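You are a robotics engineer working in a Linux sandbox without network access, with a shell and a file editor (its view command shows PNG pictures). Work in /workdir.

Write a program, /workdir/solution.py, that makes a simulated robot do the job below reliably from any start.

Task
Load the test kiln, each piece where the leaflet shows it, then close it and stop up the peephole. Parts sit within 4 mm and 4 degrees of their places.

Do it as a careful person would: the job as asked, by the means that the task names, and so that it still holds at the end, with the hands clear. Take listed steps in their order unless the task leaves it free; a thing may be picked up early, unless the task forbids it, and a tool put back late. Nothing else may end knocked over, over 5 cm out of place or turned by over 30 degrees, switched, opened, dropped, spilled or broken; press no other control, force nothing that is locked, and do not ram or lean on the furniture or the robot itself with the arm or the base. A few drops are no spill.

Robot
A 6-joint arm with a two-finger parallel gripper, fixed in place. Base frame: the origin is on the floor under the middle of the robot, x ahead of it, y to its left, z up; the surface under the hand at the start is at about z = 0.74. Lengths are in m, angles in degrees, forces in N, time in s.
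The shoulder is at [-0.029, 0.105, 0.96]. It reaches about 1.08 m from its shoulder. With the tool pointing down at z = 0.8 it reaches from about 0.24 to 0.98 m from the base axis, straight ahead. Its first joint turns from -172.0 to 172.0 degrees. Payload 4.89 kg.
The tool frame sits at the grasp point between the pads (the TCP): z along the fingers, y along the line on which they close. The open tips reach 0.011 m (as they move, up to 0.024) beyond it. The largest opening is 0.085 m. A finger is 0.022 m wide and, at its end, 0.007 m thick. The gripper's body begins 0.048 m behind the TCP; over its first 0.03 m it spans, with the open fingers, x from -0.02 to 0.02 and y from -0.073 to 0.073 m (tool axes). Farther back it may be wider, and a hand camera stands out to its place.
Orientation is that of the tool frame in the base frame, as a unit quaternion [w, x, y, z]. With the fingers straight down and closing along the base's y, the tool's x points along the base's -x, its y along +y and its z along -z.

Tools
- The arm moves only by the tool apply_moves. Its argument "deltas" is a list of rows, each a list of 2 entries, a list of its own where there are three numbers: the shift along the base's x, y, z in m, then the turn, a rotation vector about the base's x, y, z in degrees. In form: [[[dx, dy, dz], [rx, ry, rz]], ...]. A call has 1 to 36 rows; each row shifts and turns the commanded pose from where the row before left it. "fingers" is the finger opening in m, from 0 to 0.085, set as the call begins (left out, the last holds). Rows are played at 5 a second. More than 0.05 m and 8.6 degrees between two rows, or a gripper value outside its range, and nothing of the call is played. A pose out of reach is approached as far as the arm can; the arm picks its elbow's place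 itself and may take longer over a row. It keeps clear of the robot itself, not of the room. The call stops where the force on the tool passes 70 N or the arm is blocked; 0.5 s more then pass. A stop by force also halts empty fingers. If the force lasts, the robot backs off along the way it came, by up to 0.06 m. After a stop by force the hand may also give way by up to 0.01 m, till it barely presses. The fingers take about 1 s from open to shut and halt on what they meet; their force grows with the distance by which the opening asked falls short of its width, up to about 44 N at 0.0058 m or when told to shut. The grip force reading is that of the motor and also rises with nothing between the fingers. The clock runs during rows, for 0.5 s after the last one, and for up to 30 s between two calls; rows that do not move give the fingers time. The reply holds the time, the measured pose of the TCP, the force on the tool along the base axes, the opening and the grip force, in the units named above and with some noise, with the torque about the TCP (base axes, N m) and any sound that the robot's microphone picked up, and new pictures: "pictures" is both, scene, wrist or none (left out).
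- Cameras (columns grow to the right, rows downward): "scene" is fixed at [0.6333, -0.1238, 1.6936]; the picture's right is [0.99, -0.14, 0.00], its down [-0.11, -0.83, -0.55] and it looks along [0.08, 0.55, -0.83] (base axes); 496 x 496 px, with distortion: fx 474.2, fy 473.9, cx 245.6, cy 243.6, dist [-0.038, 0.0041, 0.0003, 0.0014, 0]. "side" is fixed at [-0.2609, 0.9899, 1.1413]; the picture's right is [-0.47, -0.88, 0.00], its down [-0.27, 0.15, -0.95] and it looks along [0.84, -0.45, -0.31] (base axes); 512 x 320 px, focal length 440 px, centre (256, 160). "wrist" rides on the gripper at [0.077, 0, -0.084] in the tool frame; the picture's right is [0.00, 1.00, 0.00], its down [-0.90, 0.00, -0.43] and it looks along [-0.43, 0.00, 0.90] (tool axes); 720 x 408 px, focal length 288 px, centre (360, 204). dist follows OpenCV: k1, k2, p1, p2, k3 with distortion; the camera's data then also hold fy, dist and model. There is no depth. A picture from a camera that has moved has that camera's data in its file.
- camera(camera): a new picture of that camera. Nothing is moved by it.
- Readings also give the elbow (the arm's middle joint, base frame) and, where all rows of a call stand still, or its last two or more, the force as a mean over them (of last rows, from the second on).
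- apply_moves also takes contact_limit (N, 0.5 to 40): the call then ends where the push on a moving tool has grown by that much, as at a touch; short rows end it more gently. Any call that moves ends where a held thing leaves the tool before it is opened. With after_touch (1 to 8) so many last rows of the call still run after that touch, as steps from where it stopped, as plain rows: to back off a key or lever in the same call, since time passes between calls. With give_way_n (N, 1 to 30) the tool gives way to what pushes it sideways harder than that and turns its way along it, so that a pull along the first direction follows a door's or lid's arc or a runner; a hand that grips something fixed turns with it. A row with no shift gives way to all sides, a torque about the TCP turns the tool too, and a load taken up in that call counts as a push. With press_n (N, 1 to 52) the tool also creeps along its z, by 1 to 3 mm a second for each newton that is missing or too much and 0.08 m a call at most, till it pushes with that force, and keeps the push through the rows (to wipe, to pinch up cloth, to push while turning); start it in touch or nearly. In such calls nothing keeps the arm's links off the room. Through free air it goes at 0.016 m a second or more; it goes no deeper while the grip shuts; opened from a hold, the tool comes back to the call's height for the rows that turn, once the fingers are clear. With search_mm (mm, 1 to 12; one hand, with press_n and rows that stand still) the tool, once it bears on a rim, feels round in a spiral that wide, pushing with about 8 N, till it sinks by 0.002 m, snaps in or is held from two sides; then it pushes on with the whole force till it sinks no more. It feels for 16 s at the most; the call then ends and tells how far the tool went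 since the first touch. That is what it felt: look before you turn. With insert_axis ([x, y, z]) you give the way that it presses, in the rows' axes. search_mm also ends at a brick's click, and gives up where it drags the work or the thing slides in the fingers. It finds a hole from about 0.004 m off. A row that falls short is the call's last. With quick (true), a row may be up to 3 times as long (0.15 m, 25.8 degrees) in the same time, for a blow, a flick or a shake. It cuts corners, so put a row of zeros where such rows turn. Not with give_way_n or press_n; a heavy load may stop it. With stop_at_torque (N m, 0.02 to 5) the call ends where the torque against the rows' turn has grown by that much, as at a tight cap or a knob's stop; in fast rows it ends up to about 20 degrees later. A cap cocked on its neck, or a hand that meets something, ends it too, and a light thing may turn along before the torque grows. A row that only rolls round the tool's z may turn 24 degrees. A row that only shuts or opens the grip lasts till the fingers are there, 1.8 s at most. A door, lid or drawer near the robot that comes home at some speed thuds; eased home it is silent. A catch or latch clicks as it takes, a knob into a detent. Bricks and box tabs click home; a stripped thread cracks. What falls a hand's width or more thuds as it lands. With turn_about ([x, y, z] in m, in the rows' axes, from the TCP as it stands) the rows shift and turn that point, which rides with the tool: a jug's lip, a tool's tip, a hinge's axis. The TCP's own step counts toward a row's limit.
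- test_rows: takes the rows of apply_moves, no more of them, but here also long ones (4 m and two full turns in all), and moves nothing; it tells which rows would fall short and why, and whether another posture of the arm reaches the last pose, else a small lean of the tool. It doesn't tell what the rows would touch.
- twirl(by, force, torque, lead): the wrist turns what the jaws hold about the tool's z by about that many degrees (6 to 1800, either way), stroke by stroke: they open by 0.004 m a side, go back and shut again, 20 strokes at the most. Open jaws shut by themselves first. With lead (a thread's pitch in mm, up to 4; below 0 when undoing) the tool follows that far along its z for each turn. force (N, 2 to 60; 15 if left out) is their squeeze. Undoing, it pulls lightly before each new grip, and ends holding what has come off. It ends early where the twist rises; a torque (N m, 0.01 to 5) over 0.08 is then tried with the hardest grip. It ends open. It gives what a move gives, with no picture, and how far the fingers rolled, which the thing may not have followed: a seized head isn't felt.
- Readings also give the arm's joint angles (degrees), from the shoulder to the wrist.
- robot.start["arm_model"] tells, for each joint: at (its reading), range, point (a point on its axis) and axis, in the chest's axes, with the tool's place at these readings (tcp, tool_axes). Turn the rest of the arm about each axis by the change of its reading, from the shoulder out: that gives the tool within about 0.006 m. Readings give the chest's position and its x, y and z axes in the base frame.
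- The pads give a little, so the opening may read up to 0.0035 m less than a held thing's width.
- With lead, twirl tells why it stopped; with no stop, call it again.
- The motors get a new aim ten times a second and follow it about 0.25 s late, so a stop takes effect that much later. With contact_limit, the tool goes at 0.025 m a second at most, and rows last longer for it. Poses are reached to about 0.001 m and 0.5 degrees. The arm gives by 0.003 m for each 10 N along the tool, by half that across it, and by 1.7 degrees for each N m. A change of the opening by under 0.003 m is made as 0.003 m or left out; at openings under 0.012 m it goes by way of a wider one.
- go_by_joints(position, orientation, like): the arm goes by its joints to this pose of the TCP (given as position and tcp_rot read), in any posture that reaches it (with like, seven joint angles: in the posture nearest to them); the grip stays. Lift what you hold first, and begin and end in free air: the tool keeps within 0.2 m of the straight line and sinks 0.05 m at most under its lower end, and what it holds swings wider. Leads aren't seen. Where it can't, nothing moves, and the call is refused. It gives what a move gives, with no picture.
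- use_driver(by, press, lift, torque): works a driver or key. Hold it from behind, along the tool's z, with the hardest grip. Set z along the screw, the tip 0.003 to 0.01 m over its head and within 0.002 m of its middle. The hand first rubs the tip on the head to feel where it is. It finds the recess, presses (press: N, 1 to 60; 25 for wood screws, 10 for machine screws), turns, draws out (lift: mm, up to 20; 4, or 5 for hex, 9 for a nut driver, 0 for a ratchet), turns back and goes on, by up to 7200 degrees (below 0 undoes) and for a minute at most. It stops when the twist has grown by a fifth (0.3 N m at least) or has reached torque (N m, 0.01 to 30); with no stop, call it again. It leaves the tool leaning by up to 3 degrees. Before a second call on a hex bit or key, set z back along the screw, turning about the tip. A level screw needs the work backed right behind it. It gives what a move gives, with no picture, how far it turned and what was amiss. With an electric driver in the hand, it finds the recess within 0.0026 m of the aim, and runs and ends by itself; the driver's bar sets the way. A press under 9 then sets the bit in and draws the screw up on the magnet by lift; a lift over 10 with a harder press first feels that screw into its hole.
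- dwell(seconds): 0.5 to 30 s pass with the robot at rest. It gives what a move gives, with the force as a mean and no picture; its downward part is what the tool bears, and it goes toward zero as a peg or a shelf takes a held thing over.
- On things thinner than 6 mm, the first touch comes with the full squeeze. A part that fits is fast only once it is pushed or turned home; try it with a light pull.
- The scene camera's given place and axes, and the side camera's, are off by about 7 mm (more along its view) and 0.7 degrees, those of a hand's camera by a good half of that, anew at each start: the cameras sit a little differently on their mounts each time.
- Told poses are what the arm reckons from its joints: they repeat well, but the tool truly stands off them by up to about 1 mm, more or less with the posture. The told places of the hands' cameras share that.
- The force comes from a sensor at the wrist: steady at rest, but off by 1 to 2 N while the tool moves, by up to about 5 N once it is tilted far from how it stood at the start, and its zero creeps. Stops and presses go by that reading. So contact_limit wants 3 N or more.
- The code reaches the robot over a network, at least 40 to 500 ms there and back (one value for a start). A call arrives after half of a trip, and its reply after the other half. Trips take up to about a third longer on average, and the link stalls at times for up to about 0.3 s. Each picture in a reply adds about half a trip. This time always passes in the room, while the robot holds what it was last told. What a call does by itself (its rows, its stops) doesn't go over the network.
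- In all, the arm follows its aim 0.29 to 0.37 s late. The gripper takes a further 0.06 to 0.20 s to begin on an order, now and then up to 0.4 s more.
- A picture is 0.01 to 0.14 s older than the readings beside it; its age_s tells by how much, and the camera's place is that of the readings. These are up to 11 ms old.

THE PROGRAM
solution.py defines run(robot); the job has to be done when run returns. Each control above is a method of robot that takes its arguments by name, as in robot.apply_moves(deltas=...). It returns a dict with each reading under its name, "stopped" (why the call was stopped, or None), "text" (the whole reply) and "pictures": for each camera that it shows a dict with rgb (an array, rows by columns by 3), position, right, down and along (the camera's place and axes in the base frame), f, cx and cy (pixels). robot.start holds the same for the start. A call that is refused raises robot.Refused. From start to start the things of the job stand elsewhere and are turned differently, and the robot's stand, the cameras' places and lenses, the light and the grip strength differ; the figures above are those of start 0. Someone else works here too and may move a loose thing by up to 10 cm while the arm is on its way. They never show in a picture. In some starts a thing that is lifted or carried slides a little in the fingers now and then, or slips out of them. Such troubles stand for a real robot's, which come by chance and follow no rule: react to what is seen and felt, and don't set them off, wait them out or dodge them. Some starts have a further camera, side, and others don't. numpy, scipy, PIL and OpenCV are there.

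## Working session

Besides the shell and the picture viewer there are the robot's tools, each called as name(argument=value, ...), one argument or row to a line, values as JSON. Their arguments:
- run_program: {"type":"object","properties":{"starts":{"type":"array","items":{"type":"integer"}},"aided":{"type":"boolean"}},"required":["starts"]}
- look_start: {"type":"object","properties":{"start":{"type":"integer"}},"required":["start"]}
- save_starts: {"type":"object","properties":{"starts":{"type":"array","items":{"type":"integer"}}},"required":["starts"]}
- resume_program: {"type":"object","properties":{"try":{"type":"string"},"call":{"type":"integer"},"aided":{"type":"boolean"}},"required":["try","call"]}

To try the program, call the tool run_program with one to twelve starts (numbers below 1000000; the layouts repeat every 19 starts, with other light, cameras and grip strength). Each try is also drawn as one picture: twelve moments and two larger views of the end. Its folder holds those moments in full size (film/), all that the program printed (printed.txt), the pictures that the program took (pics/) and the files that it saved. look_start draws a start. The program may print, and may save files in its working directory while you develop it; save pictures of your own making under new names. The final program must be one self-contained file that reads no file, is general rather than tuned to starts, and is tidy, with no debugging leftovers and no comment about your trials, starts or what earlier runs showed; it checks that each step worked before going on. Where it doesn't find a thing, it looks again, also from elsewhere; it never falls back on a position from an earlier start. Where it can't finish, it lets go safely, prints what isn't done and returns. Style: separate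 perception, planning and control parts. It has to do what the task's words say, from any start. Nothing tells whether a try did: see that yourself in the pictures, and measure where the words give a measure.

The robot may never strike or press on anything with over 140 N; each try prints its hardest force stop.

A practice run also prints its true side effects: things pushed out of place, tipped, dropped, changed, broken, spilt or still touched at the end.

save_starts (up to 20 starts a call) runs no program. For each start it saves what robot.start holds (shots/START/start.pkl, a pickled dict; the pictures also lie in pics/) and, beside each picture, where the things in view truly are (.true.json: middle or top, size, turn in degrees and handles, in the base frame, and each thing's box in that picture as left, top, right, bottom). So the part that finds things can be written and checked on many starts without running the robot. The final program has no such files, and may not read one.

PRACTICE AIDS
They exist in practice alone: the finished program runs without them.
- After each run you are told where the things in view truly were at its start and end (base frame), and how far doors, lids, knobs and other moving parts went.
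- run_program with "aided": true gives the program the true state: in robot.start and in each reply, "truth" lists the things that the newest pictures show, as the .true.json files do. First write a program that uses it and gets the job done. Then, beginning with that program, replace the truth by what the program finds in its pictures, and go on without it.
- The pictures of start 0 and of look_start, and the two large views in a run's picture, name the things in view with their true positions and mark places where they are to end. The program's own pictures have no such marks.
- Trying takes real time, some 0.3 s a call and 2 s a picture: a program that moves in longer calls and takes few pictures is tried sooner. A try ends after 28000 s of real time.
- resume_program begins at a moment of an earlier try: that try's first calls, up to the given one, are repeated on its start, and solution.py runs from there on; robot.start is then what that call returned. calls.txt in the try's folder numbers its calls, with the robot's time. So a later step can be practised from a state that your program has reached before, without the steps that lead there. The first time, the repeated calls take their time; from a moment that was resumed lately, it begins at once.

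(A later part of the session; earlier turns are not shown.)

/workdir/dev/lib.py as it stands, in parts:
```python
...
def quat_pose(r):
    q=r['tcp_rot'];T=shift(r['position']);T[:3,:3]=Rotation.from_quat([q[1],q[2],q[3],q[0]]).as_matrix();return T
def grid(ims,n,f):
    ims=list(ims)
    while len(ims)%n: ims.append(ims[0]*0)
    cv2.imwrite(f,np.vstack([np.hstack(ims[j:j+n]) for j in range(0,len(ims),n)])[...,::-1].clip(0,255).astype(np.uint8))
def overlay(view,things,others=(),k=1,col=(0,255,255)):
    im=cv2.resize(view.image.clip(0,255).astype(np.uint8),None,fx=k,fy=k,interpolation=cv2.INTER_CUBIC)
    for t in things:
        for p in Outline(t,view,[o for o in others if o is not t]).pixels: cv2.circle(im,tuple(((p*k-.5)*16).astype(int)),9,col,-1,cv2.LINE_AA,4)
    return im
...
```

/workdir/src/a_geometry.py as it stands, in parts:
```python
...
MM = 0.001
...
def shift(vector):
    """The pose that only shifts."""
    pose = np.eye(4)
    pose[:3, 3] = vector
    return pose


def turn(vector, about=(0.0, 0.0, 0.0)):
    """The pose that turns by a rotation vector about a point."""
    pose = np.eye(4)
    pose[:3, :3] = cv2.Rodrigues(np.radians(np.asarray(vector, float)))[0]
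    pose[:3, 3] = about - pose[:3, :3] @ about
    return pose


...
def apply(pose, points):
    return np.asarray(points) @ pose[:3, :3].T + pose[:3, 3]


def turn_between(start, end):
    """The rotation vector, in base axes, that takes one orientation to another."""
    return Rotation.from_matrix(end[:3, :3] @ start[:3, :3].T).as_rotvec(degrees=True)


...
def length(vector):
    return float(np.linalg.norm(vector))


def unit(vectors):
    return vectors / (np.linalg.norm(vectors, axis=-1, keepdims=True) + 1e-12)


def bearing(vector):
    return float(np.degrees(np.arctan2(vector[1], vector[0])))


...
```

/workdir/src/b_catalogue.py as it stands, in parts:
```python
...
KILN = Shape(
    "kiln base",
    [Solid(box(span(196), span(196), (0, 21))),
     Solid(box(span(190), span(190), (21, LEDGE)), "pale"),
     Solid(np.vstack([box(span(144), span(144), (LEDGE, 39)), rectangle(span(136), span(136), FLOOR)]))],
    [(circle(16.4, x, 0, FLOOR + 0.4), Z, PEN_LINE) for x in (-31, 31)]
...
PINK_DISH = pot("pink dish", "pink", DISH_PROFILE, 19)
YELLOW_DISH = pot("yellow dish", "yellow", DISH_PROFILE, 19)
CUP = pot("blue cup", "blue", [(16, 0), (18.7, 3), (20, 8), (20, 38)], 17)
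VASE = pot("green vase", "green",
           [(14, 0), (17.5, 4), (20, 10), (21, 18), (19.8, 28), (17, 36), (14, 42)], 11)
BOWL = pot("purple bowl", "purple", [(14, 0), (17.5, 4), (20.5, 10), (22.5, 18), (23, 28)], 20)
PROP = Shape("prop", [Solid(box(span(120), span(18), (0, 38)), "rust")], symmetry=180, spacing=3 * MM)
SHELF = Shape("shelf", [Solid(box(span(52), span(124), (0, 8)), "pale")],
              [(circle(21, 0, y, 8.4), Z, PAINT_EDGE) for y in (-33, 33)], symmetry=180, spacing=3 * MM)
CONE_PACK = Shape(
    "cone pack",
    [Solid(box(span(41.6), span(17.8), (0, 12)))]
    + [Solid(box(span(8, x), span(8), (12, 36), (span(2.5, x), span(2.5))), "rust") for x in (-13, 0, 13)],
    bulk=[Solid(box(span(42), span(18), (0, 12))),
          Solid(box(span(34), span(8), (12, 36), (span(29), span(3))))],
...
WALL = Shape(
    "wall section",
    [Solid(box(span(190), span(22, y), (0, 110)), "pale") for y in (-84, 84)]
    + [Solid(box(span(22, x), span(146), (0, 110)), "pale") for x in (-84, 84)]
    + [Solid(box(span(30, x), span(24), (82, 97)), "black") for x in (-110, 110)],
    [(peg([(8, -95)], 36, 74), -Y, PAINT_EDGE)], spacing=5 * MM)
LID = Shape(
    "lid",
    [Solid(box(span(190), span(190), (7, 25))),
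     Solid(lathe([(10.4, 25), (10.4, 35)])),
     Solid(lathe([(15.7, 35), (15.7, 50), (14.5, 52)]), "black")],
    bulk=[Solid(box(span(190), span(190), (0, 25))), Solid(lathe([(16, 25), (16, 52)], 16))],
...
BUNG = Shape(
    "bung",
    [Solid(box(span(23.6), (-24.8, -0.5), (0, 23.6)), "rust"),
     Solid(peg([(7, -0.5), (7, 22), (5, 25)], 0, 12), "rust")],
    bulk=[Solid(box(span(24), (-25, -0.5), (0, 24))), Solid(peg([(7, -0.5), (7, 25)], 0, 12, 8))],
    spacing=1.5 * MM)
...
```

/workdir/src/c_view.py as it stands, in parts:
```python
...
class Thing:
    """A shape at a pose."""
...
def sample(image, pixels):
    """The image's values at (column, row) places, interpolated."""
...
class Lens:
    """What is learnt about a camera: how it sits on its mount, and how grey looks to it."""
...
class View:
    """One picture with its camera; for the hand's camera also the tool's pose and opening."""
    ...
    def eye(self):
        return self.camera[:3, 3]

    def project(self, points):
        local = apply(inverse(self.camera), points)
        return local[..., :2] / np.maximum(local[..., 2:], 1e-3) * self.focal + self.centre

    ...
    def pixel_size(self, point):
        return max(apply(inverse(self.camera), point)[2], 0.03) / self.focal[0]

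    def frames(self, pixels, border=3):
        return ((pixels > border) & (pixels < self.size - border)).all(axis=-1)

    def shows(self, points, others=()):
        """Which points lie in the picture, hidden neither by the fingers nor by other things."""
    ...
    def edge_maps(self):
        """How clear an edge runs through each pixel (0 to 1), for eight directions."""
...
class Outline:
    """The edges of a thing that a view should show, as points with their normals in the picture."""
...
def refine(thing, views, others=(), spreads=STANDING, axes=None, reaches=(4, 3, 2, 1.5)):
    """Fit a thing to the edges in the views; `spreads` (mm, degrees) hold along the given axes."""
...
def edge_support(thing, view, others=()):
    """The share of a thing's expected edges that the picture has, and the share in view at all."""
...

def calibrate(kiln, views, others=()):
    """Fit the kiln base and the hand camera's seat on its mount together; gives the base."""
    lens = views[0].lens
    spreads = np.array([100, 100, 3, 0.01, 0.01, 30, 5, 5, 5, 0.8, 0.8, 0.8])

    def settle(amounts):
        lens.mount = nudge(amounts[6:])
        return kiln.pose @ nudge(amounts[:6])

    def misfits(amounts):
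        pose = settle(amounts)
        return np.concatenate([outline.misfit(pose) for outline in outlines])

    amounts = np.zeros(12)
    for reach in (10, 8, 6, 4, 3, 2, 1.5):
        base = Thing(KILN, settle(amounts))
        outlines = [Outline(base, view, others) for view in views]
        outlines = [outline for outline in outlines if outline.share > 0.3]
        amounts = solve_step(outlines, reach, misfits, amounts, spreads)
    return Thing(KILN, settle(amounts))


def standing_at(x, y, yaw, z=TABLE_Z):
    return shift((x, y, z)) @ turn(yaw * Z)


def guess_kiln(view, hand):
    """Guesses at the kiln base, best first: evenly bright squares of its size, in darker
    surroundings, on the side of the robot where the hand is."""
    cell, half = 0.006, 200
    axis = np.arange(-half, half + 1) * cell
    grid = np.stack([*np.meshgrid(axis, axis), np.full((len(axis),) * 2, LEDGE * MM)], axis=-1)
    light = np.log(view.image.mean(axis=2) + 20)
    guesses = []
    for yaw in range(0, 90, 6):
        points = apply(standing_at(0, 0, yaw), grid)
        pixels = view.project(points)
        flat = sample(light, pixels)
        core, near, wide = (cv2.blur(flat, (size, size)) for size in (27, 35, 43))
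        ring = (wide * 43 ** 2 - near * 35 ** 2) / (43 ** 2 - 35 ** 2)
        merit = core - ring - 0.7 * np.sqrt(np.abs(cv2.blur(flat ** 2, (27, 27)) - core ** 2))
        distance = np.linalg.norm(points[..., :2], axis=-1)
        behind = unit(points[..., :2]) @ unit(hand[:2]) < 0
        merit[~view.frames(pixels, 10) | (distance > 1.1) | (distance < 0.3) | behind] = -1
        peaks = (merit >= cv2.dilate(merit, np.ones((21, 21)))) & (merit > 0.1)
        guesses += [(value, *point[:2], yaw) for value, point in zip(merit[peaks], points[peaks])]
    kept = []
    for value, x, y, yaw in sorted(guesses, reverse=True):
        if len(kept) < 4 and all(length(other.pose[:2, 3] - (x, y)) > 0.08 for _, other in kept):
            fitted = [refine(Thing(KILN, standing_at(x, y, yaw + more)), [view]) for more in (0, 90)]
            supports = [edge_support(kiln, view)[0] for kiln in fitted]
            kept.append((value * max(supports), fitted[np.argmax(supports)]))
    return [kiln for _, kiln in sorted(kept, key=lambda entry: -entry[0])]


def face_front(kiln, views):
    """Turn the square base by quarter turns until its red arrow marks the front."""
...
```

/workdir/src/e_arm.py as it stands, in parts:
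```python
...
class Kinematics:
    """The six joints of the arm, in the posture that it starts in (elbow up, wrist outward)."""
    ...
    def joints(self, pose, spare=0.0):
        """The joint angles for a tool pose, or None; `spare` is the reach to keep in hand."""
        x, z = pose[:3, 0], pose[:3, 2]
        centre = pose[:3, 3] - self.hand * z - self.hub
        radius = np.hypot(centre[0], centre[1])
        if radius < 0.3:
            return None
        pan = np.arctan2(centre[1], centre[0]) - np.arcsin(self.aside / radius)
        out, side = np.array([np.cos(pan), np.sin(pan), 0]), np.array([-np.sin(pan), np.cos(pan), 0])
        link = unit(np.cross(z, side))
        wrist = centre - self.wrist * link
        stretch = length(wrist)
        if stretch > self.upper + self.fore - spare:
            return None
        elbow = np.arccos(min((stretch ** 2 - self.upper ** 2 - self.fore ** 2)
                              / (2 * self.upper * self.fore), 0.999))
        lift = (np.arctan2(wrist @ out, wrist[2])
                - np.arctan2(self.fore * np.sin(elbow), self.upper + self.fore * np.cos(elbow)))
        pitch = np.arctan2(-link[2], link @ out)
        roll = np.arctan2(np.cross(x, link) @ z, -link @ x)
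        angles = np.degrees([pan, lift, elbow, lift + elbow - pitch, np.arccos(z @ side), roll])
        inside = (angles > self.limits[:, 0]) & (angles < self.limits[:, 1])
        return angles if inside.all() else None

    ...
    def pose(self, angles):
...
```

```bash
cd /workdir && sed -i 's/        stretch = length(wrist)/        stretch = np.hypot(wrist @ out, wrist[2])/' src/e_arm.py && cat > dev/t2.py <<'E'
exec(open('/workdir/dev/lib.py').read())
for n in range(0,19,3):
    s=pickle.load(open(f'shots/{n}/start.pkl','rb'));k=Kinematics(s);P=quat_pose(s);q=k.joints(P)
    print(n,q.round(1),s['joint angles'],length(k.pose(q)[:3,3]-P[:3,3]).__round__(5),k.hub.round(3))
print([ (k,type(v).__name__) for k,v in s.items()])
print(open('shots/0/pics/000_scene.true.json').read()[:3000])
E
python dev/t2.py
```

```text
0 [ 40.2  11.6  89.3 101.   90.   40.2] [40.2, 11.6, 0.0, 89.4, 101.0, 90.0, 40.2] 0.0 [0.06 0.   0.96]
3 [  4.6  -4.6 100.6  96.   90.    4.6] [4.6, -4.6, 0.0, 100.6, 96.0, 90.0, 4.6] 0.0 [0.06 0.   0.96]
6 [ 48.8  -7.6 112.8 105.4  90.   48.8] [48.8, -7.6, 0.0, 112.8, 105.3, 90.0, 48.8] 0.0 [ 0.06 -0.    0.96]
9 [ 13.5   3.5 103.8 107.3  89.8  13.5] [13.6, 3.5, 0.0, 103.9, 107.4, 89.8, 13.5] 0.0 [ 0.06 -0.    0.96]
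12 [  5.9   0.8 103.5 104.3  90.    5.9] [5.9, 0.8, 0.0, 103.5, 104.3, 90.0, 5.9] 0.0 [0.06 0.   0.96]
15 [ 52.1  10.3  90.8 101.   90.   52.1] [52.1, 10.3, 0.0, 90.8, 101.0, 90.0, 52.1] 0.0 [0.06 0.   0.96]
18 [66.5  7.1 90.4 97.6 90.  66.4] [66.5, 7.1, 0.0, 90.4, 97.6, 90.0, 66.5] 0.0 [ 0.06 -0.    0.96]
[('stopped', 'NoneType'), ('text', 'str'), ('t', 'float'), ('position', 'list'), ('tcp_rot', 'list'), ('wrist_force', 'list'), ('wrist_torque', 'list'), ('gripper_width', 'float'), ('finger_force', 'float'), ('joint angles', 'list'), ('elbow', 'list'), ('chest position', 'list'), ('chest axes', 'list'), ('pictures', 'dict'), ('arm_model', 'dict')]
{"time_s": 0.0, "things": [{"name": "kiln prop", "centre": [0.279, 0.694, 0.759], "size": [0.12, 0.018, 0.038], "yaw": -51.0, "tilt": 0, "foot_top_z": [0.74, 0.778], "box": [57, 193, 90, 223]}, {"name": "kiln shelf", "centre": [0.428, 0.6, 0.744], "size": [0.052, 0.124, 0.009], "yaw": -33.0, "tilt": 0, "foot_top_z": [0.74, 0.749], "box": [107, 209, 153, 254]}, {"name": "kiln prop", "centre": [0.294, 0.756, 0.759], "size": [0.12, 0.018, 0.038], "yaw": -37.0, "tilt": 0, "foot_top_z": [0.74, 0.778], "box": [74, 177, 100, 200]}, {"name": "kiln shelf", "centre": [0.559, 0.717, 0.744], "size": [0.052, 0.124, 0.009], "yaw": -69.0, "tilt": 0, "foot_top_z": [0.74, 0.749], "box": [155, 174, 206, 206]}, {"name": "pink unfired dish", "centre": [0.462, 0.508, 0.751], "size": [0.044, 0.044, 0.022], "yaw": 83.0, "tilt": 0, "foot_top_z": [0.74, 0.762], "box": [134, 249, 153, 267]}, {"name": "yellow unfired dish", "centre": [0.915, 0.125, 0.751], "size": [0.044, 0.044, 0.022], "yaw": -119.0, "tilt": 0, "foot_top_z": [0.74, 0.762], "box": [364, 381, 387, 405]}, {"name": "blue unfired cup", "centre": [0.666, 0.334, 0.759], "size": [0.04, 0.04,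 0.038], "yaw": 7.0, "tilt": 0, "foot_top_z": [0.74, 0.778], "box": [229, 300, 247, 324]}, {"name": "green unfired vase", "centre": [0.6, 0.371, 0.761], "size": [0.042, 0.042, 0.042], "yaw": -79.0, "tilt": 0, "foot_top_z": [0.74, 0.782], "box": [197, 291, 216, 312]}, {"name": "purple unfired bowl", "centre": [0.796, 0.455, 0.754], "size": [0.046, 0.046, 0.028], "yaw": 132.0, "tilt": 0, "foot_top_z": [0.74, 0.768], "box": [277, 249, 297, 270]}, {"name": "witness cone pack", "centre": [0.755, 0.244, 0.758], "size": [0.042, 0.018, 0.036], "yaw": 66.0, "tilt": 0, "foot_top_z": [0.74, 0.776], "box": [279, 337, 292, 360]}, {"name": "kiln wall section", "centre": [0.459, 0.925, 0.795], "size": [0.25, 0.19, 0.11], "yaw": 78.0, "tilt": 0, "foot_top_z": [0.74, 0.85], "box": [93, 82, 181, 165]}, {"name": "kiln lid", "centre": [0.937, 0.351, 0.766], "size": [0.19, 0.19, 0.052], "yaw": 155.0, "tilt": 0, "foot_top_z": [0.74, 0.792], "box": [306, 246, 406, 344]}, {"name": "peephole bung", "centre": [0.836, 0.231, 0.752], "size": [0.024, 0.05, 0.024], "yaw": 45.0, "tilt": 0, "foot_top_z": [0.74, 0.764], "box": [313, 340, 338, 362]}]}
```

View /workdir/start0/pics/000_scene.png

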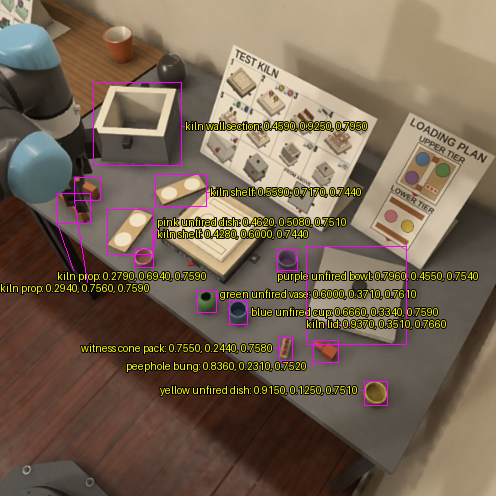

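```bash
cd /workdir && cat >> dev/lib.py <<'E'
def load(run,lens=None):
    start,shots=pickle.load(open(f'/workdir/runs/{run}/log.pkl','rb'));lens=lens or Lens()
    return start,[View(s['pic'],lens,quat_pose(s['r']),s['r']['gripper_width']) for s in shots if s['cam']=='wrist']
def truth(n):
    d={}
    import os
    for f in glob.glob(f'/workdir/shots/{n%19}/pics/*.true.json'):
        for t in json.load(open(f))['things']: d[(t['name'],tuple(t['centre']))]=t
    return list(d.values())
E
cat > dev/t3.py <<'E'
exec(open('/workdir/dev/lib.py').read())
ims=[]
for n in (2,3,6,11):
    start,V=load(f'007_start{n}');hand=np.array(start['position'])
    k=guess_kiln(V[0],V[0].tool[:3,3])[0];k=face_front(k,V[:1])
    print(n,len(V),k.pose[:3,3].round(4),bearing(k.pose[:,0]))
    ims+= [cv2.resize(overlay(v,[k]),None,fx=.66,fy=.66,interpolation=cv2.INTER_AREA) for v in (V[0],V[1],V[3])]
grid(ims,3,'view/a.png')
E
python dev/t3.py
```

```text
2 12 [0.6312 0.5572 0.74  ] -50.82581046851401
3 12 [0.6229 0.5931 0.74  ] -43.94309239351946
6 12 [0.5946 0.5973 0.74  ] -51.12797494257175
11 12 [ 0.5366 -0.4604  0.7394] -135.4807873741438
```

View /workdir/view/a.png

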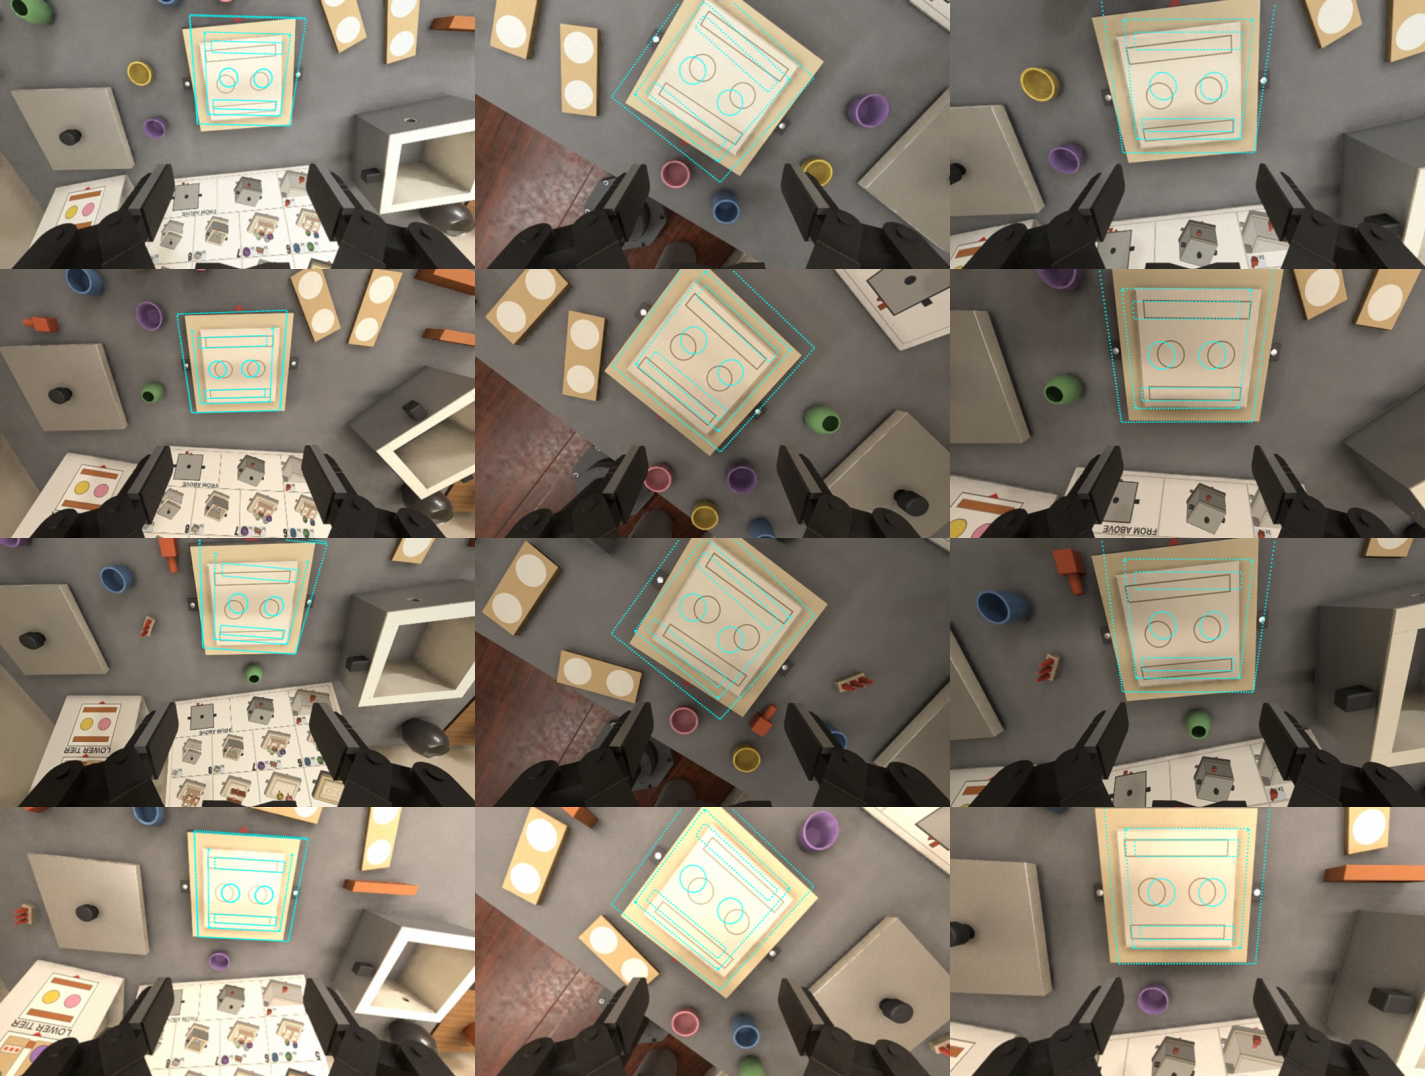

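```bash
cd /workdir && python - <<'E'
s=open('src/c_view.py').read()
s=s.replace('''def calibrate(kiln''','''def search(thing, view, extent, swing, others=()):
    """The best of a grid of places within `extent` and turns within `swing` of a standing thing."""
    step = 1.6 * view.pixel_size(thing.middle)
    axis = np.arange(-np.ceil(extent / step), np.ceil(extent / step) + 1) * step
    shifts = np.array([(x, y, 0) for x in axis for y in axis])
    swing = min(swing, thing.shape.symmetry / 2)
    turns = 1 + 2 * int(np.ceil(np.radians(swing) * thing.shape.radius / (1.5 * step)))
    best, best_merit = thing, 0
    for yaw in np.linspace(-swing, swing, turns):
        pose = turn(yaw * Z, thing.middle) @ thing.pose
        outline = Outline(Thing(thing.shape, pose), view, others, most=150)
        if len(outline.local) < 10:
            continue
        pixels = view.project(apply(pose, outline.local) + shifts[:, None])
        columns, rows = pixels.astype(int).clip(0, view.size - 1).transpose(2, 0, 1)
        bins = np.round(np.arctan2(*outline.normals.T[::-1]) * 8 / np.pi).astype(int) % 8
        merits = (view.edge_maps[bins, rows, columns] * view.frames(pixels)).mean(axis=1)
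        if merits.max() > best_merit:
            best, best_merit = Thing(thing.shape, shift(shifts[merits.argmax()]) @ pose), merits.max()
    return best


def calibrate(kiln''')
s=s.replace("fitted = [refine(Thing(KILN, standing_at(x, y, yaw + more)), [view]) for more in (0, 90)]",
"fitted = [refine(search(Thing(KILN, standing_at(x, y, yaw + more)), view, 0.02, 9), [view]) for more in (0, 90)]")
open('src/c_view.py','w').write(s)
E
cat > dev/t3.py <<'E'
exec(open('/workdir/dev/lib.py').read())
cal={}
for n in range(12):
    start,V=load(f'007_start{n}');t=time.time()
    k=guess_kiln(V[0],V[0].tool[:3,3])[0];k=face_front(k,V[:1]);t1=time.time()-t
    a=(k.pose[:3,3].round(4),round(bearing(k.pose[:,0]),1))
    k=calibrate(k,V[:6]);L=V[0].lens
    print(n,len(V),*a,'->',k.pose[:3,3].round(4),round(bearing(k.pose[:,0]),2),(L.mount[:3,3]/MM).round(1),turn_between(np.eye(4),L.mount).round(2),np.round([edge_support(k,v)[0] for v in V[:6]],2),round(t1,1),round(time.time()-t,1))
    cal[n]=(k.pose,L.mount)
pickle.dump(cal,open('dev/cal.pkl','wb'))
E
python dev/t3.py
```

```text
0 12 [0.6398 0.5575 0.7413] -44.9 -> [0.6438 0.5591 0.7393] -45.02 [-1.5  1.1  6.8] [-0.15  0.08  0.09] [0.8  0.89 0.85 0.87 0.91 0.91] 1.1 1.3
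1 12 [0.6031 0.5913 0.7398] -44.8 -> [0.6068 0.5943 0.7387] -44.93 [-0.5  1.7  2.3] [-0.34 -0.01  0.08] [0.78 0.89 0.86 0.87 0.94 0.9 ] 1.2 1.4
2 12 [0.6416 0.5585 0.7384] -44.7 -> [0.6444 0.5586 0.7396] -44.8 [-1.3  2.1 -1.8] [-0.15 -0.09  0.03] [0.81 0.92 0.87 0.91 0.93 0.93] 0.8 1.0
3 12 [0.615  0.6012 0.7395] -44.5 -> [0.6085 0.5943 0.7402] -44.36 [ 0.8 -4.6 -5.3] [ 0.53 -0.16 -0.23] [0.79 0.92 0.89 0.91 0.89 0.93] 0.7 0.9
4 12 [0.6789 0.523  0.7387] -44.9 -> [0.6779 0.5242 0.7398] -44.99 [-0.5  0.5 -4.1] [-0.08  0.22  0.17] [0.77 0.88 0.84 0.87 0.93 0.87] 1.1 1.3
5 12 [0.5719 0.564  0.7403] -45.0 -> [0.5722 0.5591 0.7401] -44.88 [-2.9 -0.6  4.7] [ 0.3   0.06 -0.11] [0.74 0.9  0.88 0.89 0.94 0.9 ] 1.2 1.4
6 12 [0.6054 0.5977 0.7385] -45.2 -> [0.609  0.5939 0.74  ] -44.95 [-4.3  2.4 -2.3] [ 0.15 -0.08 -0.26] [0.88 0.91 0.85 0.9  0.94 0.92] 1.1 1.3
7 12 [0.4687 0.5283 0.7386] -44.9 -> [0.4668 0.5243 0.7397] -44.75 [-1.9 -2.1 -5.5] [ 0.08  0.12 -0.1 ] [0.77 0.86 0.8  0.87 0.88 0.87] 1.1 1.3
8 12 [0.6491 0.5544 0.7408] -45.1 -> [0.6434 0.5576 0.7392] -44.71 [ 5.2 -1.3  2.1] [ 0.28  0.26 -0.36] [0.81 0.91 0.89 0.89 0.92 0.91] 1.1 1.3
9 12 [0.6145 0.5919 0.7392] -44.9 -> [0.608  0.5942 0.7396] -45.17 [  2.7   0.8 -11.1] [0.11 0.23 0.37] [0.81 0.89 0.88 0.88 0.87 0.91] 1.2 1.4
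10 12 [0.5334 0.5253 0.7408] -44.9 -> [0.5363 0.5229 0.7393] -44.82 [-2.8  1.7  2.3] [ 0.31 -0.12 -0.14] [0.82 0.93 0.88 0.93 0.95 0.93] 1.1 1.3
11 12 [ 0.5282 -0.4688  0.7388] -135.3 -> [ 0.5243 -0.4674  0.7398] -134.88 [-1.  -1.6 -3.7] [ 0.15  0.03 -0.46] [0.79 0.87 0.84 0.87 0.92 0.89] 1.1 1.3
```

```bash
cd /workdir && cat >> dev/lib.py <<'E'
SH={'kiln prop':PROP,'kiln shelf':SHELF,'pink unfired dish':PINK_DISH,'yellow unfired dish':YELLOW_DISH,'blue unfired cup':CUP,'green unfired vase':VASE,'purple unfired bowl':BOWL,'witness cone pack':CONE_PACK,'kiln wall section':WALL,'kiln lid':LID,'peephole bung':BUNG}
def true_things(n): return [Thing(SH[t['name']],standing_at(*t['centre'][:2],t['yaw'])) for t in truth(n) if t['name'] in SH]
def calibrated(n):
    cal=pickle.load(open('/workdir/dev/cal.pkl','rb'));start,V=load(f'007_start{n}');V[0].lens.mount=cal[n][1];return start,V,Thing(KILN,cal[n][0])
E
cat > dev/t4.py <<'E'
exec(open('/workdir/dev/lib.py').read())
start,V,k=calibrated(int(sys.argv[1]));T=true_things(int(sys.argv[1]));print(len(T))
grid([overlay(v,T+[k],T+[k]) for v in V[6:]],2,'view/a.png')
E
python dev/t4.py 0
```

```text
13
```

View /workdir/view/a.png

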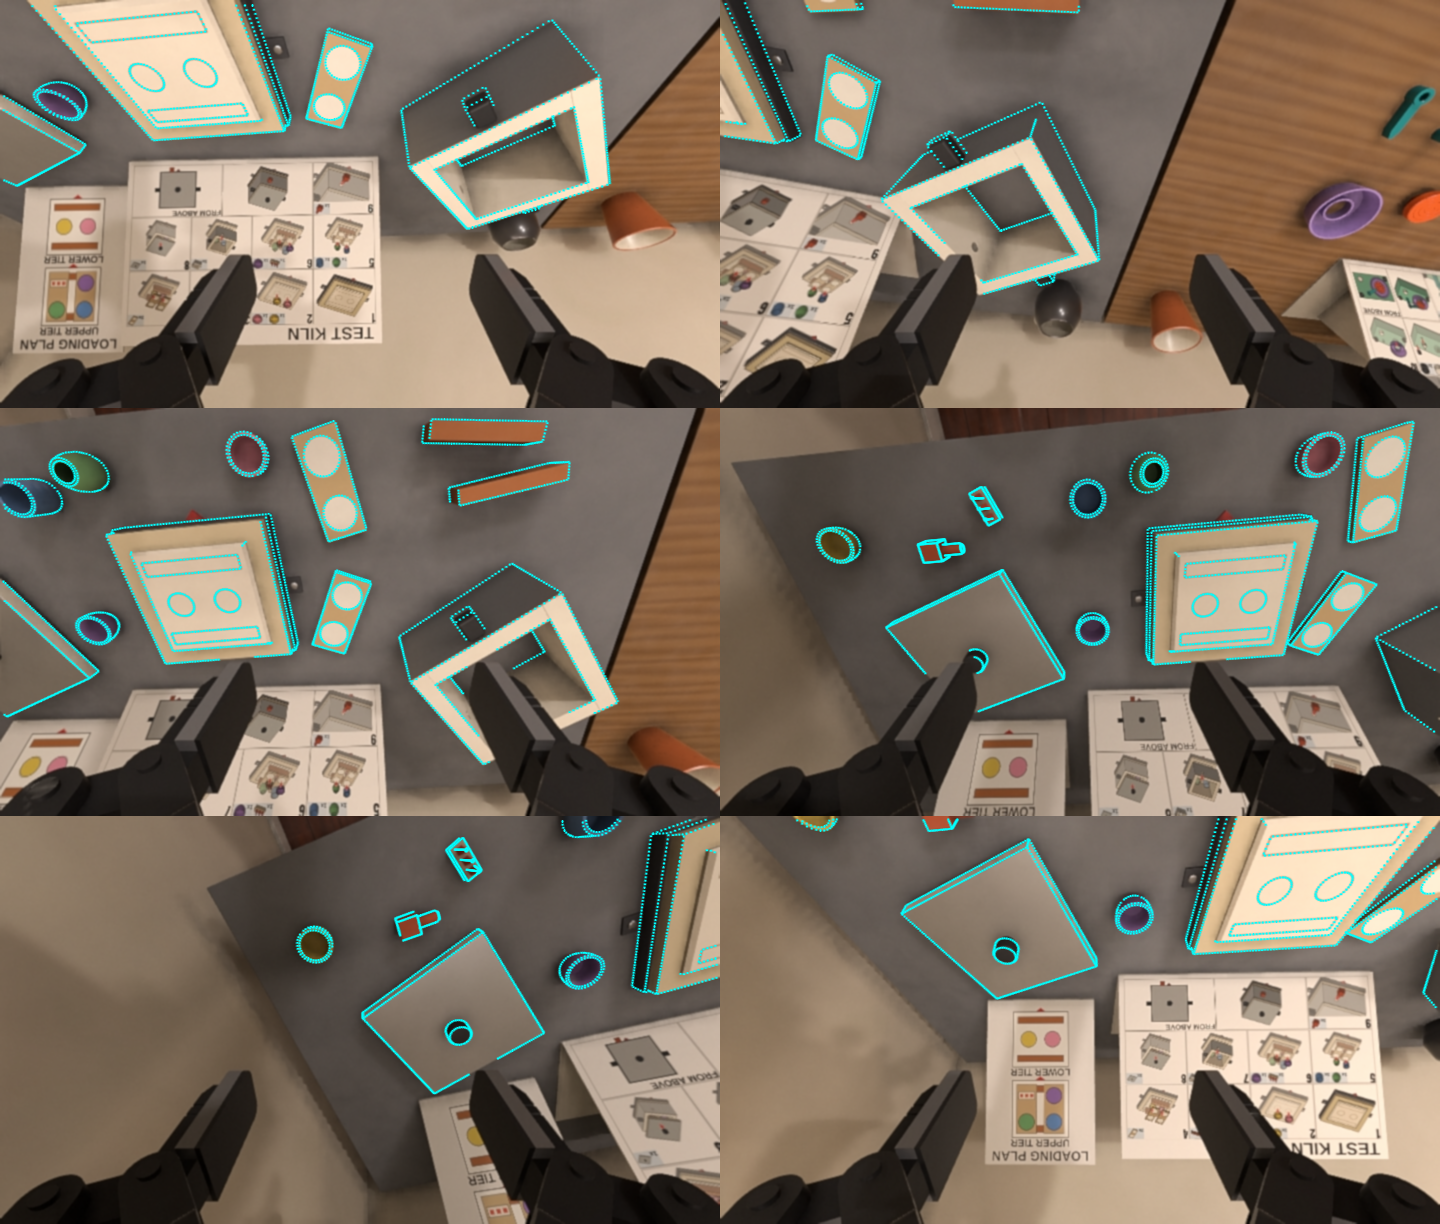

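```bash
cd /workdir && cat > dev/t5.py <<'E'
exec(open('/workdir/dev/lib.py').read())
import collections
D=collections.defaultdict(list)
for n in range(12):
    start,V,k=calibrated(n);T=true_things(n)
    ring=np.array([(x,y,0) for x in np.arange(-.3,.3,.01) for y in np.arange(-.15,.15,.01) if max(abs(x),abs(y))>.12]);P=apply(k.pose,ring)
    g=[np.median(sample(v.image,v.project(P[v.shows(P,[k])])),axis=0) for v in V[:6]]
    grey=np.median(g,axis=0);print(n,grey.round(),np.round([x.mean() for x in g]))
    for v in V:
        def add(name,pts):
            if len(pts)>8:
                c=(sample(v.image,v.project(pts))+3)/(grey+3);D[name].append(np.c_[c,np.full(len(c),n)])
        add('table',P[v.shows(P,T+[k])][::5])
        for t in T+[k]:
            for col,rows in t.shape.skin.items():
                p=apply(t.pose,rows[:,:3]);nn=rows[:,3:]@t.pose[:3,:3].T
                ok=(unit(v.eye-p)*nn).sum(1)>.3;p=p[ok];p=p[v.shows(p,[o for o in T+[k] if o is not t])]
                if t.shape in(WALL,KILN,SHELF): p=p[p[:,2]>p[:,2].max(initial=0)-.0005]
                add(t.shape.name+':'+col,p[::max(1,len(p)//60)])
D={k:np.vstack(v) for k,v in D.items()};pickle.dump(D,open('dev/col.pkl','wb'))
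for k,c in D.items():
    hsv=cv2.cvtColor(c[None,:,:3].astype(np.float32),cv2.COLOR_RGB2HSV)[0];h=(hsv[:,0]+40)%360-40
    print(f'{k:22s}',len(c),'H',np.percentile(h,[5,25,50,75,95]).round(),'S',np.percentile(hsv[:,1],[5,25,50,75,95]).round(2),'V',np.percentile(hsv[:,2],[5,25,50,75,95]).round(2))
E
python dev/t5.py
```

```text
0 [102.  93.  87.] [100.  85.  81.  90.  97. 108.]
1 [115. 113. 106.] [120. 120. 102.  94. 117. 106.]
2 [113. 109. 104.] [127. 111. 106. 106. 112. 106.]
3 [105.  98.  90.] [111.  94.  77.  89. 115. 101.]
4 [120. 117. 108.] [111. 119. 109. 119. 124. 111.]
5 [117. 120. 118.] [147. 115. 107. 108. 125. 122.]
6 [93. 86. 79.] [107.  86.  85.  77.  88.  86.]
7 [121. 103.  87.] [107. 104.  90.  89. 105. 103.]
8 [124. 120. 118.] [116. 118. 114. 123. 126. 123.]
9 [121. 115. 101.] [126. 120. 105.  98. 108. 116.]
10 [96. 92. 87.] [105.  89.  80.  92.  93.  91.]
11 [136. 125. 112.] [137. 140. 113. 115. 126. 122.]
table                  17878 H [ -1.  65. 200. 227. 281.] S [0.   0.01 0.01 0.02 0.04] V [0.73 0.91 1.02 1.12 1.28]
shelf:pale             14413 H [ 36.  38.  39.  56. 205.] S [0.03 0.06 0.24 0.31 0.34] V [1.29 1.78 1.94 2.12 2.37]
prop:rust              3658 H [21. 23. 23. 24. 25.] S [0.36 0.53 0.55 0.57 0.63] V [0.6  0.85 1.43 1.66 1.84]
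blue cup:blue          4202 H [212. 214. 215. 216. 218.] S [0.23 0.35 0.39 0.44 0.49] V [0.46 0.61 0.76 0.95 1.36]
purple bowl:purple     5300 H [268. 270. 272. 274. 280.] S [0.17 0.27 0.31 0.34 0.36] V [0.51 0.7  0.84 1.08 1.32]
cone pack:rust         2784 H [ 5.  7.  8. 11. 17.] S [0.29 0.48 0.61 0.66 0.71] V [0.74 0.93 1.07 1.19 1.38]
wall section:pale      4370 H [ 29.  48.  70. 186. 215.] S [0.02 0.04 0.06 0.08 0.13] V [1.42 1.93 2.09 2.24 2.48]
lid:black              2113 H [ -1.  34.  46. 138. 260.] S [0.01 0.02 0.04 0.07 0.14] V [0.24 0.31 0.42 0.5  0.8 ]
bung:rust              3885 H [12. 14. 15. 15. 16.] S [0.35 0.58 0.63 0.65 0.68] V [0.65 0.92 1.22 1.43 1.72]
kiln base:pale         10526 H [39. 41. 42. 44. 53.] S [0.12 0.19 0.21 0.22 0.25] V [1.44 1.69 1.83 1.95 2.13]
pink dish:pink         2469 H [-15. -12. -10.  -8.  -4.] S [0.27 0.32 0.36 0.38 0.42] V [0.66 0.9  1.04 1.22 1.61]
green vase:green       5044 H [100. 107. 111. 114. 118.] S [0.21 0.27 0.3  0.32 0.4 ] V [0.36 0.72 0.96 1.19 1.45]
yellow dish:yellow     2425 H [43. 44. 45. 46. 48.] S [0.39 0.52 0.57 0.6  0.67] V [0.66 0.89 1.06 1.25 1.63]
```

```bash
cd /workdir
cat > dev/t6.py <<'E'
exec(open('/workdir/dev/lib.py').read())
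ims=[]
for n in (0,5):
    start,V,k=calibrated(n)
    ims+=[v.image for v in (V[0],V[6],V[7],V[11])]
grid(ims,2,'view/a.png')
E
python dev/t6.py
```

```text
(no output)
```

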